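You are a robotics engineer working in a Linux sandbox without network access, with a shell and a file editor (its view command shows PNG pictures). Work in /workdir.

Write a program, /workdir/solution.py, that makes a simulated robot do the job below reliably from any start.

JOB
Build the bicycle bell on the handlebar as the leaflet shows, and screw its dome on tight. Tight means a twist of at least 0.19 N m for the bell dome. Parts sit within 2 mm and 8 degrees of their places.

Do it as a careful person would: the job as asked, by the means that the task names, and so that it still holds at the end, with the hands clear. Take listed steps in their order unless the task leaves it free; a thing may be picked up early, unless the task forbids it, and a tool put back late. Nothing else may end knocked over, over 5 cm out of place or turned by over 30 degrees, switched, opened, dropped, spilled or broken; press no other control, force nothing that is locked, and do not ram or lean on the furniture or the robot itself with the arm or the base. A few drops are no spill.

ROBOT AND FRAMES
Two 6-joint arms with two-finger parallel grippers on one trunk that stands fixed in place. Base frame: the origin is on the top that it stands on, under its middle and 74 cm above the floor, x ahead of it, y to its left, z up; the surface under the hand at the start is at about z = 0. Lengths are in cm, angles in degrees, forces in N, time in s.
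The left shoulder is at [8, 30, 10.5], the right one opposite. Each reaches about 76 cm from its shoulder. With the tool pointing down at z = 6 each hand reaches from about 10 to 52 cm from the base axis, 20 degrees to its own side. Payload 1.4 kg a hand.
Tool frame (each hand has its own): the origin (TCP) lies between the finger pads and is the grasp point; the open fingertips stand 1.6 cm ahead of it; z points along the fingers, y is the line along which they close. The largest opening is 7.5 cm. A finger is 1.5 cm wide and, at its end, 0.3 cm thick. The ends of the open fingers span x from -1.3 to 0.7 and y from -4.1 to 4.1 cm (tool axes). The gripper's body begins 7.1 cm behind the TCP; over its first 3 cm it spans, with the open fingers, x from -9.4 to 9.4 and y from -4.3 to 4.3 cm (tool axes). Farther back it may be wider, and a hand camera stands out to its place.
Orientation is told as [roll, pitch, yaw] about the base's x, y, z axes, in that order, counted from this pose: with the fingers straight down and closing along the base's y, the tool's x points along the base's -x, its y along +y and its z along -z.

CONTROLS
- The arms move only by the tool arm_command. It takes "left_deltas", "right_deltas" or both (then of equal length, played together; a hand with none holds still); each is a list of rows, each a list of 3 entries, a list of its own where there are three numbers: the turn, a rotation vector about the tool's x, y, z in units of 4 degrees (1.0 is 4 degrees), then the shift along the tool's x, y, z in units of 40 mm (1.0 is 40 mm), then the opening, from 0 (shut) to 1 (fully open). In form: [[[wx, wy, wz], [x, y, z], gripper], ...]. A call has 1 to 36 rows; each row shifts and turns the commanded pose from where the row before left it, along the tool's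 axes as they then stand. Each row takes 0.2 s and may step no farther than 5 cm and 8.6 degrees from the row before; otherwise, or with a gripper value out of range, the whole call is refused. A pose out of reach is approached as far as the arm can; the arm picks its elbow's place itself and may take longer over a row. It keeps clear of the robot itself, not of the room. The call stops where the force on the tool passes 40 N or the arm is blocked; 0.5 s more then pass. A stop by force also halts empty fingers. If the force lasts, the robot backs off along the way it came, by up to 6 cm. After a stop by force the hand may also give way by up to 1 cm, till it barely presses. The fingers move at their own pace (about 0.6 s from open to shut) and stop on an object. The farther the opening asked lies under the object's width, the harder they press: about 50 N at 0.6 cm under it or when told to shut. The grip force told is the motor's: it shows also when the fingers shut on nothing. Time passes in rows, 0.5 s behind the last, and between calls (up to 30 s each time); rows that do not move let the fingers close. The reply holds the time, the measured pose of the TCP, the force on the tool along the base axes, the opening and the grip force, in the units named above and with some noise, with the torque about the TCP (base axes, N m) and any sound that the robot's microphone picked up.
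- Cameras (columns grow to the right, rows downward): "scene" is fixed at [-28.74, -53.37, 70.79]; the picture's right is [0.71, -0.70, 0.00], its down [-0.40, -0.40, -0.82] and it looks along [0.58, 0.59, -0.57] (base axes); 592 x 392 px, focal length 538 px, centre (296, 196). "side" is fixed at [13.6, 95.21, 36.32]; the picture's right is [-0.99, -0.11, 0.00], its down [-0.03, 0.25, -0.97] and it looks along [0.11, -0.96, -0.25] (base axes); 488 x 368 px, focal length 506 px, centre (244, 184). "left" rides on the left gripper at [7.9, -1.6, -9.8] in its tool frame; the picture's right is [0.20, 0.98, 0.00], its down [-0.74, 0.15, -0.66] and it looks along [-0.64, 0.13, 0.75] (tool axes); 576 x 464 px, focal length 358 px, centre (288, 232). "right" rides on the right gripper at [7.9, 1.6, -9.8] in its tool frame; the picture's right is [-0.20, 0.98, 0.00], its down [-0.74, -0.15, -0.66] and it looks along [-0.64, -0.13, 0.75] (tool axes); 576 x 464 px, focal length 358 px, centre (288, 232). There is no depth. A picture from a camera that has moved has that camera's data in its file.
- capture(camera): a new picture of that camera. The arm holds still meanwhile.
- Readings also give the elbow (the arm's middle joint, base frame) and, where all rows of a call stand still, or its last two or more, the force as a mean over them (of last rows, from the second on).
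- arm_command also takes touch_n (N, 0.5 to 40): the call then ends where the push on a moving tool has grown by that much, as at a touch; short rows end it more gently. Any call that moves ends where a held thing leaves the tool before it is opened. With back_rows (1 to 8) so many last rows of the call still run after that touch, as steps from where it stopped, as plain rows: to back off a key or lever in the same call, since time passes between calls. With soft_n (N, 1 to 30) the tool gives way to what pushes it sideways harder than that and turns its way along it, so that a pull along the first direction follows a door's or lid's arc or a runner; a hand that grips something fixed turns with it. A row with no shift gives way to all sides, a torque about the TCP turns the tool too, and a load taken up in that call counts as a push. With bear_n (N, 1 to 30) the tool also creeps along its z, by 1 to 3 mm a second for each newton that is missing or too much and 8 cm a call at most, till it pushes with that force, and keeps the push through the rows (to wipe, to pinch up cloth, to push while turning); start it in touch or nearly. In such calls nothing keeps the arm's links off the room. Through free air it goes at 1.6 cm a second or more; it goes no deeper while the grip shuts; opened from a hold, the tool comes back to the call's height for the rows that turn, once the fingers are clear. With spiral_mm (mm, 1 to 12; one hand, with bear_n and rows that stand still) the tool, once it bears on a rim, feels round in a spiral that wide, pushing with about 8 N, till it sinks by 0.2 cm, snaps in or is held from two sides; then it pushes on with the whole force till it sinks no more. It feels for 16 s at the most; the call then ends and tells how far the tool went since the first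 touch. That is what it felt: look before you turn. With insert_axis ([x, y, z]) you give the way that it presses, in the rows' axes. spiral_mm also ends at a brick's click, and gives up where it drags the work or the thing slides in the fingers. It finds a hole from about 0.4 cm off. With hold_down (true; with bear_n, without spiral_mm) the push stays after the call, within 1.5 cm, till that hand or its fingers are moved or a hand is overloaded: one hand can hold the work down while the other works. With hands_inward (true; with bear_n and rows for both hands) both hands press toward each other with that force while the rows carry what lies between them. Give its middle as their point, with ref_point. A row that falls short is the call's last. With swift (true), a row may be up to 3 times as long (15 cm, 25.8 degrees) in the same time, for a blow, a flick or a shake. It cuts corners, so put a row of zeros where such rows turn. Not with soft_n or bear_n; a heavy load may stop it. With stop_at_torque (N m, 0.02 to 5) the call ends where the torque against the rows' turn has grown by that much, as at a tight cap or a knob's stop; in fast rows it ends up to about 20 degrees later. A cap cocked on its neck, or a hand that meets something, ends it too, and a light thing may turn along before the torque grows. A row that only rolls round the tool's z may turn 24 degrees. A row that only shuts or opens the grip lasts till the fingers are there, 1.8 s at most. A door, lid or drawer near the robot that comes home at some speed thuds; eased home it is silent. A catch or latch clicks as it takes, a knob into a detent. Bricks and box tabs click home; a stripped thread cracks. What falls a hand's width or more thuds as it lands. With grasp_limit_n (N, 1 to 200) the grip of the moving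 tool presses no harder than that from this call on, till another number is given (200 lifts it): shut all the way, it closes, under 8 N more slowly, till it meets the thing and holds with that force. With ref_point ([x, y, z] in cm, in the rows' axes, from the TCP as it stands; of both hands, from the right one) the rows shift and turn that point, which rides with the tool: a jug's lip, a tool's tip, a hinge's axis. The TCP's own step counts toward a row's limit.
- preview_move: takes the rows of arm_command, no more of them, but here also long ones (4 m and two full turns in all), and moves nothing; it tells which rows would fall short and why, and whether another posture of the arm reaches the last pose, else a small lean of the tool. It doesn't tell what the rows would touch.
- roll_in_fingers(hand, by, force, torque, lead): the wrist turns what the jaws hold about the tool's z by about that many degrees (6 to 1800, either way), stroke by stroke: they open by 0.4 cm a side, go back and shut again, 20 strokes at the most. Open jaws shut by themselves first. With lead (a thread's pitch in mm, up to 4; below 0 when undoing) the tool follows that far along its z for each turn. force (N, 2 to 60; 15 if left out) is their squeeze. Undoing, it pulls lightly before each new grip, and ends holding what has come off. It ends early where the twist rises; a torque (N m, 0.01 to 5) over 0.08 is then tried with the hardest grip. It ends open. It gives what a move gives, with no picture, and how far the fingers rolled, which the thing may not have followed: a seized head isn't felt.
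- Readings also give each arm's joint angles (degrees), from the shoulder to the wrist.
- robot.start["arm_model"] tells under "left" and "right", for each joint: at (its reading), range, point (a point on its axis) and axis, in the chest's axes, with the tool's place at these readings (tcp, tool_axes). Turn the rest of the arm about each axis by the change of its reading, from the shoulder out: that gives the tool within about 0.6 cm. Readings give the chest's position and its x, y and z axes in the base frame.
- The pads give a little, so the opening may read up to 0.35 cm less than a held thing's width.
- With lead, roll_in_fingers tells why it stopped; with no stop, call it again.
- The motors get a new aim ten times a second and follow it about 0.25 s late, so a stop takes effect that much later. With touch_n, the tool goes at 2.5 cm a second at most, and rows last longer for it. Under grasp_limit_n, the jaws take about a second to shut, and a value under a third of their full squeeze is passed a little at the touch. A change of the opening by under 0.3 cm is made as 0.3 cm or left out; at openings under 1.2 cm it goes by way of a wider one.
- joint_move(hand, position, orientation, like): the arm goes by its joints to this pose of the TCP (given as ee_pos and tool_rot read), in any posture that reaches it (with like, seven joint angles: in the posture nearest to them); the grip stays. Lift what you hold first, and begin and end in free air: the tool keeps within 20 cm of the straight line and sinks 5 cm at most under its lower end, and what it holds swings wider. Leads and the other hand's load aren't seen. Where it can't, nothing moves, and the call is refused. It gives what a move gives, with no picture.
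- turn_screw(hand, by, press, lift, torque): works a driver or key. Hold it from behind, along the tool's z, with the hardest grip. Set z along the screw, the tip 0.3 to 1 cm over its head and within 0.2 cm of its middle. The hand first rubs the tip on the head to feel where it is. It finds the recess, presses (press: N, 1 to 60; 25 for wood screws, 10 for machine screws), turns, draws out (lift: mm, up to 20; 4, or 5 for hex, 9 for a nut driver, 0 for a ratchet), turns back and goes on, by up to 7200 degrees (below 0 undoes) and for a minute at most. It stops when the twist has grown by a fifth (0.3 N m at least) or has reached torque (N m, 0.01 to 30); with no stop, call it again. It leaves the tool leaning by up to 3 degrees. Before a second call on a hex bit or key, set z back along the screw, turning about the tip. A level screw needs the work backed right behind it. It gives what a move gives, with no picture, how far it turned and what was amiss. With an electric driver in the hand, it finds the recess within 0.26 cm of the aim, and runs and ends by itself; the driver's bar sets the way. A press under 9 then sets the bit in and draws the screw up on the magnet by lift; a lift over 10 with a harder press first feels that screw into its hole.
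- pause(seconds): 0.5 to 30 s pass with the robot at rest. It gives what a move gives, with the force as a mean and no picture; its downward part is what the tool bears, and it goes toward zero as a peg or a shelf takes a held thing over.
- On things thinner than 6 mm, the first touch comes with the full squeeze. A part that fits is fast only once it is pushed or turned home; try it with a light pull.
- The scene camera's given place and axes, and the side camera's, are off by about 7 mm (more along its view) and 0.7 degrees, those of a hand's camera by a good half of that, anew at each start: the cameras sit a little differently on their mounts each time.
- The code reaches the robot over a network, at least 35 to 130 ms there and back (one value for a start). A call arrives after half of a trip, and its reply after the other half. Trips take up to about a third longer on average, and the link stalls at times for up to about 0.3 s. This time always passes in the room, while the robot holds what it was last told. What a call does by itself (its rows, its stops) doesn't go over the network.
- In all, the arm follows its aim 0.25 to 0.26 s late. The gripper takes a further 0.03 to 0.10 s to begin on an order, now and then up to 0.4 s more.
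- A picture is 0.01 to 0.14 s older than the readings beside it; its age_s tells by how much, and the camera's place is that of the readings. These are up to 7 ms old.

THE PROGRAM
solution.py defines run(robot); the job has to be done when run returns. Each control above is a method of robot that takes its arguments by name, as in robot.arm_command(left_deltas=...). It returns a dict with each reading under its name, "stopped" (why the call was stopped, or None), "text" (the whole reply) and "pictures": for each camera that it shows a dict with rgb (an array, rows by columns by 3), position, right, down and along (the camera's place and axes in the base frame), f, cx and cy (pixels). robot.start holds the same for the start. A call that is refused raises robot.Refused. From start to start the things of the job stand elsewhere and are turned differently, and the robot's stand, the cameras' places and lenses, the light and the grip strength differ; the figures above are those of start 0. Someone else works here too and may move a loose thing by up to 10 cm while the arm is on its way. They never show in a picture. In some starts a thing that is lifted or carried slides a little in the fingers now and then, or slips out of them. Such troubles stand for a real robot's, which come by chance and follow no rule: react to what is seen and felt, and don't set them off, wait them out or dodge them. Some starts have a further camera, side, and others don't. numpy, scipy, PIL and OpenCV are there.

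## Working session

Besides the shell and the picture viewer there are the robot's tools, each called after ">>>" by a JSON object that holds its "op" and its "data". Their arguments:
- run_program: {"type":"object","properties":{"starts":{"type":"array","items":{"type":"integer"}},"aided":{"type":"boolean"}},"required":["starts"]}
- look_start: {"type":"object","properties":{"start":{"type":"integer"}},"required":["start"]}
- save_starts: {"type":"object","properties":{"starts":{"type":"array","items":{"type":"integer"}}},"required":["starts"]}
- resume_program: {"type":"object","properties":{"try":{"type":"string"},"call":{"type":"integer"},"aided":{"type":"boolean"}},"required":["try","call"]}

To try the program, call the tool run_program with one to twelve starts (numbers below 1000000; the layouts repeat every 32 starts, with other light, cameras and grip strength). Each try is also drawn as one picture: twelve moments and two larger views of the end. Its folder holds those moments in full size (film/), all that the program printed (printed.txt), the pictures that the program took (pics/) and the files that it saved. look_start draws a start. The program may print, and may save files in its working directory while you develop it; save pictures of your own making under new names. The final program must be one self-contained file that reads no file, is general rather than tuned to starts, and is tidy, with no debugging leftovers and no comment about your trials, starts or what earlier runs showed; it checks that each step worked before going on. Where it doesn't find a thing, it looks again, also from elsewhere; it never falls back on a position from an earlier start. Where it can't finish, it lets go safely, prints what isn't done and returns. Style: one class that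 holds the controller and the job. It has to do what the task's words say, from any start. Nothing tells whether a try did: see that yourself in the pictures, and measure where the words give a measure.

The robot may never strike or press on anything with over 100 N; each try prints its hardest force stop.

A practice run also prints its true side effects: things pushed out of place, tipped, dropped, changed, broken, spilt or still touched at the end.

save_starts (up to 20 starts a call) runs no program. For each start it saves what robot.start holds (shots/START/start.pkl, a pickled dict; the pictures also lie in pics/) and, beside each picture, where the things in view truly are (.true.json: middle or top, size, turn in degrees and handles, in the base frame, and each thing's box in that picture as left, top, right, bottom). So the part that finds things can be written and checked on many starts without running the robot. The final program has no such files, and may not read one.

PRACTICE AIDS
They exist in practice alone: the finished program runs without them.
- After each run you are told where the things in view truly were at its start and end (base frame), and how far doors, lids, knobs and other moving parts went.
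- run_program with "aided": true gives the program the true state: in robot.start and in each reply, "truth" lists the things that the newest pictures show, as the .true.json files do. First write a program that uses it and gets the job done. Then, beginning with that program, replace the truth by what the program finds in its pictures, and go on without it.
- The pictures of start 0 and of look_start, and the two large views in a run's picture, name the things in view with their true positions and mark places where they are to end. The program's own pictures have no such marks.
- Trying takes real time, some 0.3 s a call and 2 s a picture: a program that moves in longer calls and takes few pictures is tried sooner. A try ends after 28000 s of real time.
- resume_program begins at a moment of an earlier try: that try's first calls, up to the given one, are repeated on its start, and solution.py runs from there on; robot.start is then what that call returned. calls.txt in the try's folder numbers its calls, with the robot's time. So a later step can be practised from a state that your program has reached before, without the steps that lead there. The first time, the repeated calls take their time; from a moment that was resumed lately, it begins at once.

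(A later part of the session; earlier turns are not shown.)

```bash
cd /workdir/dev; cat p3_vision.py p4_arm.py
```

```text
# --------------------------------------------------------------------------------------------- vision

HORIZON_DIP = .1  # how far under the level a mirror shows the far edge of the table


def ramp(value, low, high):
    return np.clip((value - low) / (high - low), 0, 1)


def picture(shot, T=None):
    """A picture made ready for fitting: its tone, how much each pixel looks like each paint, and its camera."""
    rgb = shot['rgb'].astype(np.float32)
    r, g, b = np.moveaxis(cv2.GaussianBlur(rgb, (0, 0), .8), 2, 0)
    light = (r + g + b) / 3 + 10
    warm = ramp((r - b) / light, .14, .3)
    red = ramp((r - np.maximum(g, b)) / light, .4, .75)
    yellow = (np.minimum(r, g) - b) / light
    brass = ramp(cv2.morphologyEx(yellow.clip(np.median(yellow)), cv2.MORPH_TOPHAT, np.ones((27, 27))), .08, .24)
    tints = [0 * r, red, ramp((b - np.maximum(r, g)) / light, .2, .42), brass,
             warm * (1 - red), (1 - warm) * ramp(np.minimum(r, b), 70, 120), ramp(np.minimum(r, b), 70, 120)]
    if T is None:
        T = pose(shift=shot['position'])
        T[:3, :3] = Rotation.from_matrix(np.transpose([shot['right'], shot['down'], shot['along']])).as_matrix()
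    return NS(tone=cv2.GaussianBlur(np.sqrt(rgb + 4), (0, 0), .6), tints=np.array(tints), T=T, f=shot['f'],
              centre=np.array([shot['cx'], shot['cy']]) - .5, size=np.array(rgb.shape[1::-1]), screens=[])


def project(pic, points):
    seen = carry(inv(pic.T), points)
    return seen[..., :2] / np.maximum(seen[..., 2:], 1e-3) * pic.f + pic.centre


def framed(pic, pixels, border=3):
    return ((pixels > border) & (pixels < pic.size - 1 - border)).all(-1)


def cast(pic, pixel, height):
    """Where the ray through a pixel comes down to this height."""
    ray = pic.T[:3, :3] @ np.r_[(pixel - pic.centre) / pic.f, 1]
    return pic.T[:3, 3] + ray * (height - pic.T[2, 3]) / min(ray[2], -1e-3)


def hidden(placed, eye, points, slack):
    """Which points lie behind or inside the placed shapes, these grown by the slack."""
    out = np.zeros(len(points), bool)
    for body, T in placed:
        back = inv(T)
        start, ends = carry(back, eye), carry(back, points)
        for solid in body.solids:
            a = solid.normals @ start - solid.offsets - slack
            b = ends @ solid.normals.T - solid.offsets - slack
            near = ~((a > 0) & (b > 0)).any(1)
            b = b[near]
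            cross = a / np.where(a == b, 1e-9, a - b)
            out[near] |= np.where(a > 0, cross, 0).max(1) < np.where(b > 0, cross, 1).min(1)
    return out


def uncovered(pic):
    """Which pixels show something else than the camera's own hand."""
    pixels = np.mgrid[2:pic.size[1]:4, 2:pic.size[0]:4][::-1]
    far = carry(pic.T, 20 * np.c_[(pixels.reshape(2, -1).T - pic.centre) / pic.f, np.ones(pixels[0].size)])
    free = ~hidden(pic.screens, pic.T[:3, 3], far, .15).reshape(pixels.shape[1:])
    return cv2.resize(free.astype(np.uint8), tuple(pic.size), interpolation=cv2.INTER_NEAREST)


def edges(body, T, pic, screens=(), stride=1):
    """The edge points of a shape that the picture should show, with their pixels and outward directions."""
    eye = carry(inv(T), pic.T[:3, 3])
    rays, faces = unit(eye - body.points), np.array([body.face_a, body.face_b])
    facing = (faces * rays).sum(2)
    front, skyward = facing > 0, 2 * facing * (faces @ T[2, :3]) > rays @ T[2, :3] - HORIZON_DIP
    outline = (front[0] != front[1]) & ~body.hole
    horizon = (skyward[0] != skyward[1]) & body.mirror & front.all(0)
    k = np.flatnonzero((outline | horizon | body.crease & front.any(0)) & (body.trust > 0))[::stride]
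    k = k[~hidden([(body, np.eye(4))], eye, body.points[k], -.012)]
    points = carry(T, body.points[k])
    pixels = project(pic, points)
    run = project(pic, carry(T, body.points[k] + body.runs[k])) - pixels
    normals = unit(run[:, ::-1] * [1, -1])
    outward = project(pic, carry(T, body.points[k] + .01 * (body.face_a[k] + body.face_b[k]))) - pixels
    normals *= np.where((normals * outward).sum(1, keepdims=True) < 0, -1, 1)
    weight = np.minimum(norm(run, axis=1), 6) * body.trust[k] * np.where(outline | horizon | body.hole, 1, .4)[k]
    paint = np.where(horizon, PAINTS.index('ivory'), body.paint * outline)[k]
    shown = framed(pic, pixels) & ~hidden([*pic.screens, *screens], pic.T[:3, 3], points, .06)
    return NS(points=points[shown], pixels=pixels[shown], normals=normals[shown], weight=weight[shown],
              paint=paint[shown], share=weight[shown].sum() / max(weight.sum(), 1e-9))


def tint_at(pic, paint, pixels):
    column, row = np.moveaxis(np.clip(np.rint(pixels).astype(int), 0, pic.size - 1), -1, 0)
    return pic.tints[paint, row, column]


def tone_at(pic, pixels):
    return cv2.remap(pic.tone, pixels.astype(np.float32), None, cv2.INTER_LINEAR, borderMode=cv2.BORDER_REPLICATE)


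def probe(pic, edge, reach):
    """How far outward of each edge point the likeliest edge of the picture lies, and how clear it is."""
    steps = np.arange(-reach - .5, reach + .51, .25)
    line = edge.pixels[:, None] + steps[:, None] * edge.normals[:, None]
    aside = edge.normals[:, None, ::-1] * [.7, -.7]
    profile = (tone_at(pic, line - aside) + tone_at(pic, line) + tone_at(pic, line + aside)) / 3
    slope, steps, line = norm(profile[:, 4:] - profile[:, :-4], axis=2), steps[2:-2], line[:, 2:-2]
    peak = np.pad((slope[:, 1:-1] >= slope[:, 2:]) & (slope[:, 1:-1] > slope[:, :-2]), ((0, 0), (1, 1)))
    across, paint = 2 * edge.normals[:, None], edge.paint[:, None]
    parting = tint_at(pic, paint, line - across) - tint_at(pic, paint, line + across)
    fitting = np.where(paint > 0, .25 + ramp(parting, 0, .5), 1)
    merit = peak * np.minimum(slope, 2) * fitting * np.exp(-.5 * (steps / (.7 * reach)) ** 2)
    i, j = np.arange(len(merit)), merit.argmax(1).clip(2, len(steps) - 3)
    before, top, after = slope[i, j - 2], slope[i, j], slope[i, j + 2]
    between = np.clip(.25 * (before - after) / np.minimum(before - 2 * top + after, -1e-6), -.25, .25)
    return steps[j] + between, np.minimum(top, 1) ** 2 * np.minimum(fitting[i, j], 1) * (merit.max(1) > .05)


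def fit(body, T, pic, spread, reaches=(4, 3, 2, 1.5), screens=(), expected=None, axes=np.eye(3)):
    """The pose near T whose edges lie on the picture's.

    spread tells how far it may be turned and shifted from the expected pose, along the given axes.
    """
    expected, axes = T if expected is None else expected, np.kron(np.eye(2), axes)
    stiffness = axes / np.square(spread) @ axes.T
    for reach in reaches:
        edge = edges(body, T, pic, screens)
        if len(edge.points) < 12:
            return NS(T=T, match=0., share=0., sureness=0 * stiffness)
        miss, clear = probe(pic, edge, reach)
        weight = edge.weight * clear / (1 + (miss / (.1 * reach ** 2 + .3)) ** 2) / max(reach, 2)
        seen = carry(inv(pic.T), edge.points)
        by_shift = (np.c_[edge.normals, -(edge.normals * seen[:, :2]).sum(1) / seen[:, 2]]
                    * pic.f / seen[:, 2:]) @ pic.T[:3, :3].T
        J = np.c_[np.radians(np.cross(edge.points - T[:3, 3], by_shift)), by_shift]
        sureness = J.T @ (J * weight[:, None])
        step = np.linalg.solve(sureness + stiffness, J.T @ (weight * miss) + stiffness @ gap(expected, T))
        T = nudged(T, step)
    found = np.average(clear * np.exp(-(miss - J @ step) ** 2), weights=edge.weight)
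    painted = (edge.paint > 0) * edge.weight
    inside = (tint_at(pic, edge.paint, edge.pixels - 2 * edge.normals) @ painted + 1) / (painted.sum() + 1)
    return NS(T=T, match=found * np.sqrt(inside), share=edge.share, sureness=sureness)


def slide(body, T, pic, span, screens=(), width=2.5):
    """Slides a shape level across the picture, up to span pixels, to where its edges fall best."""
    edge = edges(body, T, pic, screens, stride=2 + len(body.points) // 1500)
    if len(edge.points) < 8:
        return 0., T
    count = int(np.ceil(span / width))
    shifts = np.mgrid[-count:count + 1, -count:count + 1].reshape(2, -1).T * width
    inner, outer = (edge.pixels + shifts[:, None] + side * width * edge.normals for side in (-1, 1))
    contrast = np.minimum(norm(tone_at(pic, inner) - tone_at(pic, outer), axis=2) / 3, 1)
    parting = tint_at(pic, edge.paint, inner) - tint_at(pic, edge.paint, outer)
    scores = np.average(contrast + parting, axis=1, weights=edge.weight) * np.sqrt(edge.share)
    middle = edge.points.mean(0)
    return scores.max(), shifted(T, cast(pic, project(pic, middle) + shifts[scores.argmax()], middle[2]) - middle)


WIDE, NARROW = (9, 7, 6, 5, 4, 3, 2, 1.5), (4, 3, 2, 1.5, 1.5)


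def blobs(pic, name):
    """The patches that may belong to a thing, largest first."""
    look = LOOKS[name]
    mask = (pic.tints[PAINTS.index(look.paint)] > .5) * uncovered(pic)
    _, _, stats, middles = cv2.connectedComponentsWithStats(mask)
    found = []
    for count, pixel in zip(stats[1:, 4], middles[1:]):
        spot = cast(pic, pixel, 1.2)
        scale = pic.f / norm(spot - pic.T[:3, 3])
        if look.area[0] < count / scale ** 2 < look.area[1] and scale > 7 and norm(spot) < 70:
            found.append(NS(pixel=pixel, spot=spot, scale=scale, area=count / scale ** 2))
    return sorted(found, key=lambda blob: -blob.area)


def search(name, pic, blob, rest, floor, spread, screens=()):
    """Tries a thing at a patch in every yaw, lying in this way on a floor of this height."""
    body, look = SHAPES[name], LOOKS[name]
    poses = pose(np.outer(range(0, look.yaws if rest == UPRIGHT else 360, 12), Z)) @ lying(name, rest, floor)
    spot, large = cast(pic, blob.pixel, carry(poses[0], look.anchor)[2]), look.span > 2
    tries = sorted((slide(body, shifted(T, spot - carry(T, look.anchor)), pic, look.span * blob.scale, screens,
                          6 if large else 2) for T in poses), key=lambda tried: -tried[0])
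    reaches = (18, 13) + WIDE if large else WIDE[3:]
    return max((fit(body, T, pic, spread, reaches, screens) for _, T in tries[:3]), key=lambda found: found.match)


def measure(name, pic, expected, spread, screens=(), axes=np.eye(3)):
    """The pose of a thing that should be within a few millimetres of the expected one."""
    body = SHAPES[name]
    starts = [(expected, NARROW), (expected, WIDE), (slide(body, expected, pic, 15, screens)[1], WIDE[2:])]
    return max((fit(body, T, pic, spread, reaches, screens, expected, axes) for T, reaches in starts),
               key=lambda found: found.match)


def camera_on_tool(pic):
    """Corrects the told place of a hand's camera by where its own fingers show in a picture."""
    view = NS(**vars(pic))
    view.T, view.screens = DOWN @ inv(pic.tool) @ pic.T, []
    starts = [slide(pic.fingers, shifted(DOWN, Z * depth), view, 24)[1] for depth in (-.4, 0, .4)]
    best = max((fit(pic.fingers, T, view, [.3, .3, .3, .5, .5, .5], WIDE) for T in starts), key=lambda f: f.match)
    return inv(best.T) @ view.T, best.match


def find_leaflet(pics, bell):
    """The leaflet's pose behind the handlebar, from where its printed face and its bright foot stand out."""
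    lean = np.array([np.sin(np.radians(LEAFLET_LEAN)), 0, np.cos(np.radians(LEAFLET_LEAN))])
    foot, rises = np.outer(np.linspace(-19, 19, 8), Y), np.outer(np.linspace(3, 27, 5), lean)
    face = np.r_[rises - 18 * Y, rises - 6 * Y, rises + 6 * Y, rises + 18 * Y]
    beside = np.r_[rises - 24 * Y, rises + 24 * Y]
    grid = np.mgrid[-30:31:2, 5:36, -20:51:2].reshape(3, -1).T
    poses = bell @ pose(np.outer(grid[:, 0], Z), np.c_[grid[:, 1:], np.full(len(grid), -TABLE_TO_FLOOR)])
    scores = np.zeros(len(poses))
    for pic in pics:
        bright, brush = pic.tints[PAINTS.index('bright')], np.ones((5, 5))
        lines = cv2.morphologyEx(pic.tone.mean(2), cv2.MORPH_BLACKHAT, brush) * cv2.dilate(bright, brush)
        printed, free = ramp(cv2.blur(lines, (31, 31)), .03, .12), uncovered(pic)
        for image, points, weight in ((bright, foot + 1.3 * lean, 2), (bright, foot - 1.5 * X, -2),
                                      (printed, face, 1), (printed, beside, -1)):
            pixels = project(pic, carry(poses, points))
            column, row = np.moveaxis(np.clip(pixels, 0, pic.size - 1).astype(int), -1, 0)
            votes = (image - .4 * (weight > 0)) * free
            scores += weight * (votes[row, column] * framed(pic, pixels)).sum(1)
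    return poses[scores.argmax()]


# ----------------------------------------------------------------------------------------------- arms

HANDS = ('left', 'right')
JOINTS = [0, 1, 3, 4, 5, 6]  # the readings list a third joint that this arm doesn't have
DOWN = pose([0, 180, 0])  # the tool pointing down, closing along y
TIP = 1.6  # from the TCP to the fingertips
WIDEST = 7.5


def read_tool(reading, hand):
    turn = Rotation.from_euler('xyz', reading[hand + '_tool_rot'], degrees=True).as_rotvec(degrees=True)
    return pose(turn, reading[hand + '_ee_pos']) @ DOWN


def arm_model(start, hand):
    told = start['arm_model'][hand]
    chest = pose(shift=start['chest position'])
    chest[:3, :3] = np.transpose(start['chest axes'])
    home = pose(Rotation.from_matrix(np.transpose(told['tool_axes'])).as_rotvec(degrees=True), told['tcp'])
    points, lens = carry(chest, np.array(told['point'])[JOINTS]), picture(start['pictures'][hand])
    return NS(at=np.array(told['at'])[JOINTS], limits=np.array(told['range'])[JOINTS], home=chest @ home,
              points=points, axes=unit(np.array(told['axis'])[JOINTS] @ chest[:3, :3].T), foot=points[0] * [1, 1, 0],
              offsets=np.zeros(6), lens=lens, mount=inv(read_tool(start, hand)) @ lens.T,
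              opening=WIDEST, held=None, parked=False)


def forward(arm, q):
    """The tool's pose at these joint angles, and how a degree of each joint nudges it."""
    T, axes, points = np.eye(4), [], []
    for i, (axis, point) in enumerate(zip(arm.axes, arm.points)):
        T = T @ pose(shift=point) @ pose(np.multiply.outer(q[..., i] - arm.at[i], axis)) @ pose(shift=-point)
        axes.append(T[..., :3, :3] @ axis)
        points.append(carry(T, point))
    T, axes = T @ arm.home, np.stack(axes, -1)
    levers = T[..., :3, 3:] - np.stack(points, -1)
    return T, np.concatenate([axes, np.radians(np.cross(axes, levers, axis=-2))], -2)


def inverse(arm, T):
    """Joint angles for these tool poses, elbow up, and how many degrees the tightest joint has to spare."""
    q = np.tile(arm.at, T.shape[:-2] + (1,))
    bearing = heading(carry(T, [-4.4, 0, -12]) - arm.foot)
    q[..., 0] = bearing * arm.axes[0, 2]
    q[..., 5] = wrap(heading(T[..., :3, 1]) - 90 - bearing) * np.sign(arm.axes[5, 2])
    scale = np.array([.3, .3, .3, 1, 1, 1])
    for _ in range(12):
        reached, J = forward(arm, q)
        miss, J = gap(T, reached) * scale, J * scale[:, None]
        Jt = np.swapaxes(J, -1, -2)
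        step = np.linalg.solve(Jt @ J + 1e-4 * np.eye(6), Jt @ miss[..., None])[..., 0]
        q = q + step / np.maximum(np.abs(step).max(-1, keepdims=True) / 30, 1)
    spare = np.minimum(q - arm.limits[:, 0], arm.limits[:, 1] - q).min(-1)
    return q, np.where(norm(miss, axis=-1) < .02, spare, -90)


def between(a, b, step, turn=7.):
    """Poses on the straight way from a to b, without a."""
    way = gap(b, a)
    count = int(np.ceil(max(norm(way[3:]) / step, norm(way[:3]) / turn, 1e-6)))
    return nudged(a, np.outer(np.arange(1, count + 1) / count, way))


def hull_points(opening):
    """Points on the skin of the fingers' ends, and on the rest of the hand with its camera, in the tool frame."""
    fingers = []
    for z in np.r_[TIP:-2:-.3, -2:-7.2:-.85]:
        far, thick = (np.interp(z, FINGER[:, 0], column) for column in FINGER[:, 1:].T)
        pad = opening / 2 + .047 * (TIP - z)
        for share in np.linspace(0, 1, 3 + int(-far / .6) if z > -2 else 4):
            x, back = far + share * (.57 - far), pad + thick * share + min(thick, .45) * (1 - share)
            fingers += [(x, side * y, z) for side in (1, -1) for y in (pad, back)]
    body = [*product((-9.4, -6, -2.5, 1), (-4.6, 0, 4.6), (-7.1, -10)), *product((6.5, 9.4), (-3, 3), (-8.8, -12)),
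            *[(x, y, z) for z in (-14, -19, -24) for x, y in arc(5, count=8, at=(-4.4, 0))]]
    points = np.array(fingers + body)
    return points[points[:, 2] > -2], points[points[:, 2] <= -2]


def clearance(points, placed, enough=3.):
    """How far each stack of points keeps from the placed shapes; more than enough isn't told."""
    least = np.full(points.shape[:-1], enough)
    for body, T in placed:
        local = carry(inv(T), points)
        for solid in body.solids:
            near = ((local > solid.corners.min(0) - enough) & (local < solid.corners.max(0) + enough)).all(-1)
            least[near] = np.minimum(least[near], (local[near] @ solid.normals.T - solid.offsets).max(-1))
    return least.min(-1)


# ---------------------------------------------------------------------------------------------- parts

def grasps(name, *kinds):
    """The ways to hold a part: the tool's poses in its frame, the widths, and whether it can be seated so.

    Each kind tells the width, the point that is pinched, how far the fingertips pass it, and the yaws and tilts.
    """
    found = []
    for kind, (width, point, depth, yaws, tilts) in enumerate(kinds):
        tools = np.array([pose(Z * yaw, point) @ pose(Y * tilt) @ DOWN @ pose(shift=[-.06, 0, depth - TIP])
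                          for yaw, tilt in product(yaws, tilts)])
        free = clearance(carry(tools, hull_points(width + .3)[0]), [(SHAPES[name], np.eye(4))]) > 0
        found += [(T, width, kind) for T in tools[free]]
    tools, widths, kind = map(np.array, zip(*found))
    apart = norm(gap(tools[:, None], tools)[..., :3], axis=-1)
    return NS(tools=tools, widths=widths, seats=kind == 0,
              swap=np.where((kind[:, None] == kind) & (apart < 17), (apart / 10) ** 2, np.inf))


STEEP, ROUND = range(-16, 17, 4), range(-180, 180, 4)
ANY_YAW, BOTH_WAYS = range(0, 360, 15), (0, 180)

# The parts in the leaflet's order: the seat on the bell, the height at which the part meets its pin,
# the yaws that make no difference, and the grasps.
PARTS = {
    'lever': NS(seat=pose(Z * (PIN_LINE + 180), [*LEVER_PIN, 0]), entry=PIN_TOP, alike=(0,), grasps=grasps(
        'lever', (.91, (0, 0, .62), .3, ANY_YAW, STEEP[::2]),
        *[(.6, (2.66, y - .19, .85), .15, (86, 266), ROUND) for y in (-.6, 0, .6)])),
    'gear': NS(seat=pose(shift=[*GEAR_PIN, 0]), entry=PIN_TOP, alike=ANY_YAW, grasps=grasps(
        'gear', (1.84, (0, 0, .65), .3, (0,), STEEP), (1.84, (0, 0, .5), .15, (0,), ROUND))),
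    'bridge': NS(seat=pose(Z * PIN_LINE, [*(LEVER_PIN + GEAR_PIN) / 2, .8]), entry=PIN_TOP, alike=BOTH_WAYS,
                 grasps=grasps('bridge', (3.52, (0, 0, .3), .2, (90,), STEEP), (3.52, (0, 0, .21), .15, (90,), ROUND))),
    'striker': NS(seat=pose(Z * 90, [0, 0, .4]), entry=POST_TOP, alike=BOTH_WAYS, grasps=grasps(
        'striker', (1.16, (0, 0, 1.06), .2, (0,), STEEP), (4.29, (0, 0, 1.25), .25, (90,), ROUND),
        (.78, (0, 0, .3), .1, (90,), ROUND))),
    'dome': NS(seat=pose(shift=[0, 0, .4]), entry=1.2, alike=ANY_YAW, grasps=grasps(
        'dome', (2 * DOME_RADIUS, (0, 0, .9), .5, (0,), (0,)), (2 * DOME_RADIUS, (0, 0, .9), .5, (0,), STEEP))),
}
```

```bash
cd /workdir/dev; cat p5_job.py
```

```text
# ------------------------------------------------------------------------------------------------ job

import sys; sys.path.insert(0, '/workdir/dev'); np.set_printoptions(linewidth=200, suppress=True, precision=2)  # dbg
HOVER = 3.5  # how high over a grasp or a seat the hand stops to look
PARKING = (17, -15, 14)  # the stance of an idle hand
OPEN_HAND = finger_shape(WIDEST)
SLACK = 1.  # how much wider than a part the fingers open


class Trouble(Exception):
    """A step didn't come off."""


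class BellBuilder:
    """Moves the two arms, keeps track of where things are, and builds the bell."""

    def __init__(self, robot):
        self.robot = robot
        self.reading = robot.start
        self.arms = {hand: arm_model(robot.start, hand) for hand in HANDS}
        self.places = {}
        self.seated = []
        self.sightings = []
        self.fixtures = shape(
            prism(oblong(150, 150), -5, 0, 'plain', step=50), disc(6.5, 0, 12, 'plain'), disc(3.5, 12, 90, 'plain'),
            *[disc(6, 0, 35, 'plain', arm.foot[:2]) for arm in self.arms.values()])
        self.table = np.mgrid[0:60:3, -57:48:3, 1:2].reshape(3, -1).T
        self.unseen = np.ones(len(self.table))

    def say(self, *a): print(f'{self.reading["time_s"]:6.1f} #{getattr(self.robot, "n", 0)}', *[np.round(x, 2) if isinstance(x, (float, np.floating, np.ndarray)) else x for x in a])  # dbg
    # -- moving

    def joints(self, hand):
        return np.array(self.reading[hand + '_joint angles'])[JOINTS]

    def width(self, hand):
        return self.reading[hand + '_gripper_width']

    def correction(self, hand, q):
        """From where the tool is read to where it truly is, at these joint readings."""
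        arm = self.arms[hand]
        return forward(arm, q + arm.offsets)[0] @ inv(forward(arm, q)[0])

    def tool(self, hand):
        return self.correction(hand, self.joints(hand)) @ read_tool(self.reading, hand)

    def rows(self, hand, path):
        arm = self.arms[hand]
        aims = inv(self.correction(hand, inverse(arm, path)[0] - arm.offsets)) @ path
        steps = twist(inv(np.concatenate([[read_tool(self.reading, hand)], aims[:-1]])) @ aims) / 4
        return [[step[:3].tolist(), step[3:].tolist(), arm.opening / WIDEST] for step in steps]

    def command(self, hand, rows, **options):
        self.reading = self.robot.arm_command(**{hand + '_deltas': rows}, **options)
        return self.reading['stopped']

    def stay(self, hand, count=1, **options):
        return self.command(hand, [[[0, 0, 0], [0, 0, 0], self.arms[hand].opening / WIDEST]] * count, **options)

    def follow(self, hand, path):
        self.arms[hand].parked = False
        for first in range(0, len(path), 36):
            if self.command(hand, self.rows(hand, path[first:first + 36])):
                raise Trouble(f'the {hand} arm was stopped: {self.reading["stopped"]}')

    def move(self, hand, goal, step=1.):
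        self.follow(hand, between(self.tool(hand), goal, step))

    def settle(self, hand, goal, within=.05, tries=4):
        """Moves to a pose, and makes up for what the soft joints leave."""
        for _ in range(tries):
            self.move(hand, goal, .6)
            miss = gap(goal, self.tool(hand))
            if norm(miss[3:5]) < within and abs(miss[5]) < 1.5 * within and norm(miss[:3]) < 1:
                break
        self.say('settle', _, miss)  # dbg

    def grip(self, hand, opening, **options):
        self.arms[hand].opening = min(opening, WIDEST)
        self.stay(hand, **options)

    def placed(self, *but):
        return [(SHAPES[name], T) for name, T in self.places.items() if name not in but]

    def obstacles(self, hand, *but):
        other = HANDS[hand == 'left']
        idle = shape(disc(9, 0, 40, 'plain', step=9)), pose(shift=carry(self.stance(other, *PARKING), [0, 0, TIP]))
        return [(self.fixtures, np.eye(4)), idle, *self.placed(*but)]

    def room(self, hand, tools, opening, *but):
        """How far the fingers' ends and the rest of a hand in these poses keep from everything else."""
        obstacles = self.obstacles(hand, *but)
        return [clearance(carry(tools, points), obstacles) for points in hull_points(opening)]

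    def raised(self, hand, T, height):
        """T lifted to this height, if lower, and leaning outward as far as the arm needs for that."""
        arm = self.arms[hand]
        outward = unit((T[:3, 3] - arm.foot) * [1, 1, 0])
        leans = np.outer(np.arange(0, 44, 4), np.cross(outward, Z))
        poses = nudged(T, np.c_[leans, np.tile(Z * max(height - T[2, 3], 0), (len(leans), 1))])
        q, spare = inverse(arm, poses)
        best = np.minimum(spare, 2).argmax()
        return poses[best], q[best]

    def travel(self, hand, goal):
        """Goes to a pose in free air by the lowest way that keeps clear."""
        arm, here = self.arms[hand], self.tool(hand)
        routes = []
        for height in (0, 6, 9, 13, 16, 20):
            (a, q_a), (b, q_b) = self.raised(hand, here, height), self.raised(hand, goal, height)
            way = forward(arm, np.linspace(q_a, q_b, 41))[0]
            size = np.abs(twist(inv(way[:-1]) @ way[1:]))
            count = int(40 * max(norm(size[:, :3], axis=1).max() / 7, norm(size[:, 3:], axis=1).max() / 3.5)) + 1
            way = forward(arm, np.linspace(q_a, q_b, count + 1)[1:])[0]
            path = np.concatenate([between(here, a, 1.5), way, between(b, goal, 1.5)])
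            probes = np.concatenate([between(p, q, 1.) for p, q in zip([here, *path], path)])
            room = np.minimum(*self.room(hand, probes, max(arm.opening, self.width(hand))))
            if arm.held:
                load = carry(probes @ arm.held.T, SHAPES[arm.held.name].points[::15])
                room = np.minimum(room, clearance(load, self.obstacles(hand)))
            from_end = np.minimum(*(norm(probes[:, :3, 3] - T[:3, 3], axis=1) * .3 + end
                                    for T, end in ((here, room[0]), (goal, room[-1]))))
            routes.append((np.minimum(room - np.minimum(from_end - .2, 2), 0).min(), -height, path))
            if routes[-1][0] == 0:
                break
        if routes[-1][0] < 0: self.say('tight route', [round(r[0], 1) for r in routes])  # dbg
        self.follow(hand, max(routes, key=lambda route: route[:2])[2])

    def stance(self, hand, radius, bearing, height, lean=0, roll=0):
        """A tool pose told from the arm's foot; bearing and roll count toward the robot's middle."""
        foot = self.arms[hand].foot
        inward = -np.sign(foot[1])
        return (pose(Z * bearing * inward, foot) @ pose(-Y * lean, [radius, 0, height])
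                @ pose(Z * roll * inward) @ DOWN)

    def park(self, hand):
        if not self.arms[hand].parked:
            self.travel(hand, self.stance(hand, *PARKING))
            self.arms[hand].parked = True

    def go(self, hand, goal):
        """Travels with one hand, the other being out of the way."""
        self.park(HANDS[hand == 'left'])
        self.travel(hand, goal)

    # -- looking

    def look(self, hand):
        pic = picture(self.robot.capture(camera=hand)['pictures'][hand])
        pic.hand, pic.q, pic.read = hand, self.joints(hand), read_tool(self.reading, hand)
        pic.fingers = finger_shape(self.width(hand))
        return self.repose(pic)

    def repose(self, pic):
        """Brings the place of a picture's camera up to date with the calibration."""
        pic.tool = self.correction(pic.hand, pic.q) @ pic.read
        pic.T, pic.screens = pic.tool @ self.arms[pic.hand].mount, [(pic.fingers, pic.tool)]
        return pic

    def sight(self, name, pic):
        """Looks for the bell or the board in a picture, and keeps what it shows for the calibration."""
        for blob in blobs(pic, name)[:1]:
            found = search(name, pic, blob, UPRIGHT, 0, [3, 3, 10, 3, 3, 2])
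            if found.match > LOOKS[name].match and found.share > .3:
                doubt = 9 * inv(found.sureness + .01 * np.eye(6)) + np.diag(np.square([.3, .3, .3, .12, .12, .12]))
                self.sightings.append(NS(name=name, hand=pic.hand, q=pic.q, merit=found.match * found.share,
                                         T=inv(self.correction(pic.hand, pic.q)) @ found.T,
                                         weight=np.linalg.cholesky(inv(doubt)).T))

    def calibrate(self):
        """Finds the joints' zero errors under which the bell and the board show level, and the bell at one place."""
        def misses(unknown):
            self.arms['left'].offsets, self.arms['right'].offsets = unknown[:6], unknown[6:12]
            self.places['bell'] = pose(Z * unknown[12], [*unknown[13:], TABLE_TO_FLOOR])
            out = [unknown[:12]]
            for seen in self.sightings:
                T = self.correction(seen.hand, seen.q) @ seen.T
                if seen.name == 'board':
                    self.places['board'] = pose(Z * heading(T[:3, 0]), T[:3, 3] * [1, 1, 0])
                miss = seen.weight @ gap(self.places[seen.name], T)
                out.append(miss / (1 + miss @ miss / 16) ** .4)
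            return np.concatenate(out)

        self.sightings.sort(key=lambda seen: seen.merit)
        bell = [seen.T for seen in self.sightings if seen.name == 'bell'][-1]
        guess = np.r_[np.zeros(12), heading(bell[:3, 0]), bell[:2, 3]]
        misses(least_squares(misses, guess, xtol=1e-3, ftol=1e-3).x)

    def floor(self, spot):
        """The height of what a small thing at this spot would lie on."""
        heights = np.arange(0, 2.2, .05)
        column = (spot * [1, 1, 0] + np.outer(heights, Z))[:, None]
        return heights[clearance(column, self.placed('leaflet', *PARTS)) < .02].max(initial=0)

    def grounded(self, name, pic, T):
        """T moved along the line of sight till the part rests on what is under it."""
        over = carry(T, SHAPES[name].corners)[:, 2].min() - self.floor(T[:3, 3])
        sight = T[:3, 3] - pic.T[:3, 3]
        return shifted(T, -sight * over / sight[2])

    def spot(self, name, pic):
        """Looks for a loose part anywhere in a picture."""
        others, finds = self.placed(name, 'board'), []
        for blob in blobs(pic, name)[:6]:
            if not hidden([(self.fixtures, np.eye(4)), *others], pic.T[:3, 3], blob.spot[None] + Z * .3, .25)[0]:
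                finds += [search(name, pic, blob, rest, self.floor(blob.spot), [4, 4, 15, 2, 2, .4], others)
                          for rest in LOOKS[name].rests]
                best = max(finds, key=lambda found: found.match * np.sqrt(found.share))
                if best.match * np.sqrt(best.share) > LOOKS[name].match:
                    self.places[name] = self.grounded(name, pic, best.T)
                    self.say('spotted', name, best.match, best.share, twist(best.T))  # dbg
                    return True

    def in_view(self, hand, tool):
        """How well the hand's camera would show each point of the table from this pose."""
        lens = self.arms[hand].lens
        lens.T = tool @ self.arms[hand].mount
        shown = framed(lens, project(lens, self.table), 30)
        shown[shown] = ~hidden([(OPEN_HAND, tool), *self.placed(*PARTS, 'board')], lens.T[:3, 3], self.table[shown], .8)
        return shown * np.minimum(26 / norm(self.table - lens.T[:3, 3], axis=1), 1) ** 3

    def find(self, names, doubt):
        """Looks about until these parts are spotted, first where the doubt about the table is greatest."""
        views = []
        for hand in HANDS:
            tools = np.array([self.stance(hand, radius, bearing, height, lean, roll)
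                              for (radius, height, lean), bearing, roll in product(
                                  ((19, 13, 0), (27, 12, 0), (35, 10, 0), (43, 11, 20), (50, 12, 35)),
                                  range(-45, 91, 15), (-80, 0, 80))])
            tools = tools[(inverse(self.arms[hand], tools)[1] > 3)
                          & (np.minimum(*self.room(hand, tools, WIDEST)) > 2.5)]
            views += [NS(hand=hand, tool=tool, shows=self.in_view(hand, tool)) for tool in tools]
        for _ in range(30):
            if all(name in self.places for name in names):
                return
            views.sort(key=lambda view: view.shows @ doubt * (.6 if self.arms[view.hand].parked else 1))
            view = views.pop()
            self.arms[view.hand].opening = WIDEST
            self.go(view.hand, view.tool)
            pic, doubt = self.look(view.hand), doubt * (1 - .85 * view.shows)
            for name in names:
                if name not in self.places:
                    self.spot(name, pic)
        raise Trouble('not found: ' + ', '.join(name for name in names if name not in self.places))

    def survey(self):
        """Measures the cameras' and the joints' errors, and finds everything."""
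        for hand in HANDS:
            self.move(hand, shifted(self.tool(hand), [-10, 0, 3]), 3)
        pics, outlooks = [], []
        for hand, arm in self.arms.items():
            self.go(hand, self.stance(hand, 25, 0, 24, 55))
            outlooks.append(self.look(hand))
            arm.mount, match = camera_on_tool(outlooks[-1])
            for radius, bearing, roll in ((24, 30, 0), (26, 60, 0), (30, 55, -70), (30, 35, 70), (28, 40, 110)):
                self.go(hand, self.stance(hand, radius, bearing, 15, 0, roll))
                pics.append(self.look(hand))
                for name in ('bell', 'board'):
                    self.sight(name, pics[-1])
        if not any(seen.name == 'bell' for seen in self.sightings):
            raise Trouble('not found: the base of the bell')
        self.calibrate()
        self.places['leaflet'] = find_leaflet(
            [picture(self.robot.start['pictures']['scene']), *map(self.repose, outlooks + pics)], self.places['bell'])
        for pic in pics:
            self.unseen *= 1 - .85 * self.in_view(pic.hand, pic.tool)
            for name in PARTS:
                if name not in self.places:
                    self.spot(name, pic)
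        self.find(PARTS, self.unseen)

    # -- planning

    def efforts(self, hand, name, poses):
        """How awkward each grasp is on a part in each of these poses, and the tool poses that go with them."""
        part, arm = PARTS[name], self.arms[hand]
        tools = (poses[:, None] @ pose(np.outer(part.alike, Z)))[:, :, None] @ part.grasps.tools
        tilt, effort = angle(tools[..., :3, 2], -Z), np.full(tools.shape[:3], np.inf)
        for width in set(part.grasps.widths):
            k = (tilt < 50) & (part.grasps.widths == width) & (norm(tools[..., :3, 3] - arm.foot, axis=-1) < 60)
            if k.any():
                spare = np.minimum(inverse(arm, tools[k])[1], inverse(arm, shifted(tools[k], Z * HOVER))[1])
                k[k], spare = spare > 2, spare[spare > 2]
                tips, rest = self.room(hand, tools[k], width + SLACK, name)
                effort[k] = (2 / spare + (tilt[k] / 35) ** 2 + .5 * np.exp(-tips / .12)
                             + np.exp((.5 - rest) / .15) + .3 / np.maximum(rest, .5))
        best = effort.argmin(1)[:, None]
        return np.take_along_axis(effort, best, 1)[:, 0], np.take_along_axis(tools, best[..., None, None], 1)[:, 0]

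    def free_spots(self, name):
        """Free spots on the table: two that both hands reach, and one for each."""
        spots = np.mgrid[10:44:1.5, -40:40:1.5, 0:1].reshape(3, -1).T
        columns = spots[:, None] + np.outer((.5, 2, 5), Z)
        free = np.minimum(clearance(columns, self.placed(name), 12), norm(spots, axis=1) - 8)
        strain = [np.maximum(np.abs(norm(spots - arm.foot, axis=1) - 32) - 7, 0) for arm in self.arms.values()]
        chosen = []
        for needed in ((1, 1), (1, 1), (1, 0), (0, 1)):
            merit = np.sqrt(free.clip(0)) - .15 * (needed @ np.array(strain)) - .005 * np.abs(spots[:, 1])
            chosen.append(spots[merit.argmax()])
            free = free * (norm(spots - chosen[-1], axis=1) > 4)
        return chosen

    def plan(self, name):
        """The first leg of the easiest way to the seat; the part may be put down to be turned or to change hands."""
        part, here = PARTS[name], self.places[name]
        stops = [here, self.places['bell'] @ part.seat]
        for detour in (False, True):
            if detour:
                rests = LOOKS[name].rests if here[2, 2] < .8 else [UPRIGHT]
                stops += [pose(Z * yaw, spot) @ lying(name, rest) for spot in self.free_spots(name) for rest in rests
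                          for yaw in range(0, LOOKS[name].yaws if rest == UPRIGHT else 360, 30)]
            effort, tools = map(np.array, zip(*(self.efforts(hand, name, np.array(stops)) for hand in HANDS)))
            swapped = effort[:, :, None] + part.grasps.swap
            putting = swapped.min(-1)
            putting[:, 1] = np.where(part.grasps.seats, effort[:, 1], np.inf)
            to_go = np.where(np.arange(len(stops)) == 1, 0, np.inf)
            for _ in range(3 * detour):
                to_go = np.minimum(to_go, 1 + (effort + (putting + to_go[:, None]).min(1, keepdims=True)).min((0, 2)))
            total = effort[:, :1] + putting + to_go[:, None]
            total[:, 0] = np.inf
            if total.min() < (100 if detour else 2.5):
                h, stop, g = np.unravel_index(total.argmin(), total.shape)
                self.say('plan', name, HANDS[h], 'stop', stop, 'total', total.min(), 'efforts', effort[h, 0, g], putting[h, stop, g], 'pick', twist(tools[h, 0, g] @ inv(DOWN)), 'put', twist(tools[h, stop, g] @ inv(DOWN)))  # dbg
                return NS(hand=HANDS[h], width=part.grasps.widths[g], tool=tools[h, 0, g], seats=stop == 1,
                          seat=inv(self.places['bell']) @ tools[h, 1, g] @ inv(part.grasps.tools[g]),
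                          grasp=part.grasps.tools[g], goal=tools[h, stop, g if stop == 1 else swapped[h, stop, g].argmin()])
        raise Trouble(f'no way to take hold of the {name}')

    # -- handling

    def refresh(self, name, pic, spread):
        """Measures the bell or the board anew, as this hand sees it from here."""
        screens = self.placed('bell', 'board', 'leaflet') + self.load(pic)
        found = max((fit(SHAPES[name], self.places[name], pic, spread, reaches, screens)
                     for reaches in (WIDE, (24, 18, 13) + WIDE)), key=lambda found: found.match)
        self.say('refresh', name, found.match, found.share, gap(found.T, self.places[name]))  # dbg
        if found.match > LOOKS[name].match and found.share > .15:
            self.places[name] = found.T
            return True

    def load(self, pic):
        held = self.arms[pic.hand].held
        return [(SHAPES[held.name], pic.tool @ held.T)] if held else []

    def check_hold(self, pic):
        """Measures how the part sits in the fingers."""
        held = self.arms[pic.hand].held
        found = measure(held.name, pic, pic.tool @ held.T, [2, 6, 5, .25, .04, .15], axes=pic.tool[:3, :3])
        self.say('hold', held.name, found.match, found.share, gap(inv(pic.tool) @ found.T, held.T))  # dbg
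        self.robot.show(pic, [(held.name, found.T), ('bell', self.places['bell'])], 'hold')  # dbg
        if found.match < .6 * LOOKS[held.name].match:
            raise Trouble(f'the {held.name} has slipped')
        held.T = inv(pic.tool) @ found.T

    def pick(self, name):
        """Takes a part up, and returns the leg of its way that the grasp is meant for."""
        for _ in range(5):
            leg, before = self.plan(name), self.places[name]
            self.arms[leg.hand].opening = min(leg.width + SLACK, WIDEST)
            self.go(leg.hand, shifted(leg.tool, Z * HOVER))
            pic = self.look(leg.hand)
            for fixed in ('bell', 'board'):
                if fixed in self.places:
                    self.refresh(fixed, pic, [.1, .1, 1, .5, .5, .2])
            found = measure(name, pic, before, [3, 3, 10, 1, 1, .25], self.placed(name, 'board'))
            self.say('hover', name, found.match, found.share, gap(found.T, before), found.T[:3, 3])  # dbg
            self.robot.show(pic, [(name, found.T)], 'hover')  # dbg
            if found.match > LOOKS[name].match:
                self.places[name] = found.T
                miss = gap(found.T, before)
                if norm(miss[:3]) < 10 and norm(miss[3:]) < 1:
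                    break
            elif not self.spot(name, pic):
                self.find_again(name, before)
        else:
            raise Trouble(f'the {name} could not be measured')
        hand, tool = leg.hand, self.places[name] @ inv(before) @ leg.tool
        self.move(hand, shifted(tool, Z * 1.2))
        self.settle(hand, shifted(tool, Z * 1.2), .1)
        self.settle(hand, tool)
        self.grip(hand, max(leg.width - .8, 0))
        self.say('grip', self.width(hand), self.reading[hand + '_finger_force'], gap(tool, self.tool(hand)))  # dbg
        if abs(self.width(hand) + .15 - leg.width) > .35:
            raise Trouble(f'the fingers missed the {name}')
        self.arms[hand].held = NS(name=name, T=inv(leg.grasp))
        del self.places[name]
        self.move(hand, shifted(tool, Z * HOVER), .7)
        return leg

    def find_again(self, name, last):
        self.places.pop(name, None)
        self.find([name], .02 + np.exp(-norm(self.table - last[:3, 3], axis=1) / 7))

    def let_go(self, hand):
        arm = self.arms[hand]
        self.places[arm.held.name], arm.held = self.tool(hand) @ arm.held.T, None
        self.grip(hand, self.width(hand) + SLACK, grasp_limit_n=200)
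        self.stay(hand)
        self.move(hand, shifted(self.tool(hand), Z * HOVER), .7)

    def put_down(self, leg):
        hand, held = leg.hand, self.arms[leg.hand].held
        self.go(hand, shifted(leg.goal, Z * HOVER))
        self.check_hold(self.look(hand))
        goal = shifted(leg.goal, -Z * carry(leg.goal @ held.T, SHAPES[held.name].corners)[:, 2].min())
        self.move(hand, shifted(goal, Z * .5))
        self.settle(hand, shifted(goal, Z * .5), .15)
        for _ in range(8):  # dbg
            self.move(hand, shifted(self.tool(hand), -Z * .12)); self.say('down', gap(self.tool(hand), goal), np.array(self.reading[hand + '_force']))  # dbg
        self.let_go(hand)

    def line_up(self, hand, seat, height, within):
        """Brings the held part over its seat by sight, its underside at this height over the bell's floor."""
        held, over = self.arms[hand].held, shifted(seat, Z * (height - seat[2, 3]))
        for _ in range(5):
            self.settle(hand, self.places['bell'] @ over @ inv(held.T), within * .7)
            pic = self.look(hand)
            if not self.refresh('bell', pic, [1, 1, 1, .5, .5, .5]):
                raise Trouble('the base of the bell is not where it was')
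            self.check_hold(pic)
            miss = gap(over, inv(self.places['bell']) @ pic.tool @ held.T)
            self.say('line up', height, miss)  # dbg
            if norm(miss[3:5]) < within and norm(miss[:3]) < 2:
                return

    def depth(self, hand, seat):
        """How far the held part is over its seat."""
        return (inv(self.places['bell']) @ self.tool(hand) @ self.arms[hand].held.T - seat)[2, 3]

    def seat(self, name, leg):
        hand, part = leg.hand, PARTS[name]
        seat = leg.seat
        self.go(hand, self.places['bell'] @ shifted(seat, Z * HOVER) @ leg.grasp)
        self.line_up(hand, seat, POST_TOP + .6, .2)
        self.line_up(hand, seat, part.entry + .3, .06)
        for _ in range(30):
            before = self.depth(hand, seat)
            self.move(hand, shifted(self.tool(hand), -Z * .15))
            self.say('down', gap(inv(self.places['bell']) @ self.tool(hand) @ self.arms[hand].held.T, seat), np.array(self.reading[hand + '_force']))  # dbg
            if self.depth(hand, seat) < .05 or _ * .15 - (part.entry + .3 - seat[2, 3] - self.depth(hand, seat)) > .5:
                break
        if self.depth(hand, seat) > .15:
            self.stay(hand, 2, bear_n=6, spiral_mm=2.5, insert_axis=(-Z @ self.tool(hand)[:3, :3]).tolist())
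            self.say('spiral', gap(inv(self.places['bell']) @ self.tool(hand) @ self.arms[hand].held.T, seat), np.array(self.reading[hand + '_force']))  # dbg
        self.check_hold(self.look(hand))
        self.let_go(hand)
        pic = self.look(hand)
        self.refresh('bell', pic, [1, 1, 1, .5, .5, .5])
        found = measure(name, pic, self.places['bell'] @ seat, [3, 3, 10, .03, .03, .3], self.placed(name))
        self.say('seated', name, found.match, gap(inv(self.places['bell']) @ found.T, seat))  # dbg
        self.robot.show(pic, [(name, found.T), ('bell', self.places['bell'])], 'seated')  # dbg
        self.places[name] = found.T
        self.seated.append(name)

    def build(self):
        self.survey()
        for name in list(PARTS)[:4]:
            while name not in self.seated:
                leg = self.pick(name)
                if leg.seats:
                    self.seat(name, leg)
                else:
                    self.put_down(leg)


def run(robot):
    robot = __import__('logged').Logged(robot, globals())  # dbg
    try:  # dbg
        BellBuilder(robot).build()  # dedent
    finally: robot.save()  # dbg
```

```bash
cd /workdir/dev; cat logged.py build.py e_touch.py calls.py lib.py data.py; ls ../runs/015_start43 ../start0/pics
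```

```text
import pickle,time,cv2,numpy as np
from types import SimpleNamespace as NS
from mont import mont
from geo import overlay
class Logged:
    """dev wrapper: keeps every capture with the reading before it"""
    def __init__(s,r,G=None): s.r=r;s.start=r.start;s.last=r.start;s.log=[];s.Refused=r.Refused;s.tag='';s.truth=None;s.n=0;s.G=G;s.ims=[];s.calls=[]
    def __getattr__(s,name):
        def call(**kw):
            out=getattr(s.r,name)(**kw);s.n+=1
            s.calls.append((name,kw,{k:v for k,v in out.items()}))
            if name=='capture':
                s.truth=out.get('truth');s.rgb=out['pictures'][kw['camera']]['rgb']
            elif name!='preview_move':
                s.last=out;notes=[l for l in out['text'].split('\n') if l.split(':')[0] not in out and l.strip()]
                if notes or out['stopped']: print(f'   [{s.n} {name}]',out['stopped'],notes)
            return out
        return call
    def show(s,pic,things,label):
        G=s.G;placed=[(G['SHAPES'][n],T) for n,T in things];pts=[]
        for i,(m,T) in enumerate(placed):
            pts.append((G['edges'](m,T,pic,placed[:i]+placed[i+1:],stride=3).pixels,(0,255,0) if i==0 else (255,0,255)))
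        c=G['carry'](things[0][1],placed[0][0].corners).mean(0)
        im=overlay(NS(rgb=((s.rgb/255.)**.7*255).astype(np.uint8)),pts,300,centre=G['project'](pic,c),r=3.8*pic.f/np.linalg.norm(c-pic.T[:3,3]))
        cv2.putText(im,f'{s.n} {label} {things[0][0]}',(3,14),0,.5,(0,255,255));s.ims.append(im)
    def save(s):
        pickle.dump((s.start,s.calls),open('calls.pkl','wb'))
        for k in range(0,len(s.ims),24): mont(s.ims[k:k+24],6,f'show{k//24}.png')
import sys,glob
src=''.join(open(f).read() for f in sorted(glob.glob('/workdir/dev/p[0-9]_*.py')))
if len(sys.argv)>1: src+='\n\n'+open(sys.argv[1]).read()
open('/workdir/solution.py','w').write(src);print(len(src.split('\n')),'lines')
def run(robot):
    r=__import__('logged').Logged(robot,globals());b=BellBuilder(r)
    try:
        b.survey();rng=np.random.default_rng(0)
        for name in PARTS:
            E=[b.efforts(h,name,b.places[name][None]) for h in HANDS];k=int(np.argmin([e[0].min() for e in E]));h=HANDS[k];tool=E[k][1][0,E[k][0][0].argmin()]
            b.arms[h].opening=3.;b.go(h,shifted(tool,Z*HOVER));zs=[]
            for up in(3.5,2.):
                b.move(h,shifted(tool,Z*up));pic=b.look(h)
                f=measure(name,pic,b.places[name],[3,3,10,1,1,1],b.placed(name,'board'));r.show(pic,[(name,f.T)],'h');zs+=[f.T[2,3],f.match]
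            if name in('gear','bridge'): spot=b.places['board'][:3,3]
            else:
                c=np.c_[arc(5.5,count=12),np.zeros(12)]+b.places[name][:3,3];tt=np.array([shifted(tool,(x-tool[:3,3])*[1,1,0]+Z*.5) for x in c]);spot=c[np.minimum(*b.room(h,tt,1.)).argmax()]
            t=tool.copy();t[:3,3]=[*spot[:2],1.6+b.floor(spot)+1.]
            b.arms[h].opening=1.;b.go(h,shifted(t,Z*3));b.move(h,t);out=[]
            for i in range(9):
                b.command(h,[[[0,0,0],(-Z@t[:3,:3]*.25/4).tolist(),1/7.5]])
                out.append((carry(b.tool(h),hull_points(1.)[0])[:,2].min()-b.floor(spot),b.reading[h+'_force'][2]))
            print(name,h,'vision z',np.round(zs,2),'tip',np.round(out,2).T)
            b.move(h,shifted(t,Z*4))
        h='right';T=b.places['bell']@pose(Z*20,[0,0,8])@DOWN;b.go(h,T);print('WALK',r.n)
        for i in range(130):
            d=rng.normal(0,1,3)*rng.choice([0,.03,.08,.2]);e=gap(T,b.tool(h))
            b.command(h,[[(e[:3]@T[:3,:3]*.05).tolist(),((d+e[3:]*.2)@T[:3,:3]/4).tolist(),1/7.5]])
    finally: r.save()
import pickle,sys,numpy as np,glob
np.set_printoptions(linewidth=220,suppress=True,precision=2)
st,C=pickle.load(open(glob.glob(f'/workdir/runs/{sys.argv[1]}*/calls.pkl')[0],'rb'))
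for i in range(int(sys.argv[2]),min(int(sys.argv[3]),len(C))+1):
    n,kw,o=C[i-1]
    if n=='capture': print(i,n,kw['camera']);continue
    h=kw.get('hand') or ('left' if 'left_deltas' in kw else 'right');r=kw.get(h+'_deltas',[[[0]*3,[0]*3,0]])
    print(i,n[:4],h[0],len(r),np.sum([x[1] for x in r],0)*4,{k:v for k,v in kw.items() if 'deltas' not in k and k!='insert_axis'},o['time_s'],np.array(o[h+'_ee_pos']),np.array(o[h+'_tool_rot']),'F',np.array(o[h+'_force']),'T',np.array(o[h+'_wrist_torque']),o[h+'_gripper_width'],o[h+'_finger_force'],o['stopped'] or '')
import sys,pickle,glob,time
sys.path.insert(0,'/workdir/dev')
for _f in sorted(glob.glob('/workdir/dev/p[0-9]_*.py')): exec(compile(open(_f).read(),_f,'exec'))
from mont import load,mont
from geo import overlay
from truth import truth,start
np.set_printoptions(linewidth=200,suppress=True,precision=2)
from lib import *
RUNS=sorted(glob.glob('/workdir/runs/01[0-3]_start*'),key=lambda r:int(r.split('start')[1])%32)
def num(r): return int(r.split('start')[1])
def get(r): return pickle.load(open(r+'/start.pkl','rb')),pickle.load(open(r+'/log.pkl','rb'))
class Fake:
    Refused=Exception
    def __init__(s,st): s.start=st
    def capture(s,camera): return {'pictures':{camera:s.l['pic']}}
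def builder(r):
    st,L=get(r);b=BellBuilder(Fake(st));return b,L
def look(b,l):
    b.reading=l['read'];b.robot.l=l;p=b.look(l['cam']);p.rgb=l['pic']['rgb'];return p
../runs/015_start43:
calls.pkl
calls.txt
film
film.png
pics
printed.txt
show0.png
solution.py

../start0/pics:
000_left.json
000_left.png
000_right.json
000_right.png
000_scene.json
000_scene.png
000_side.json
000_side.png
```

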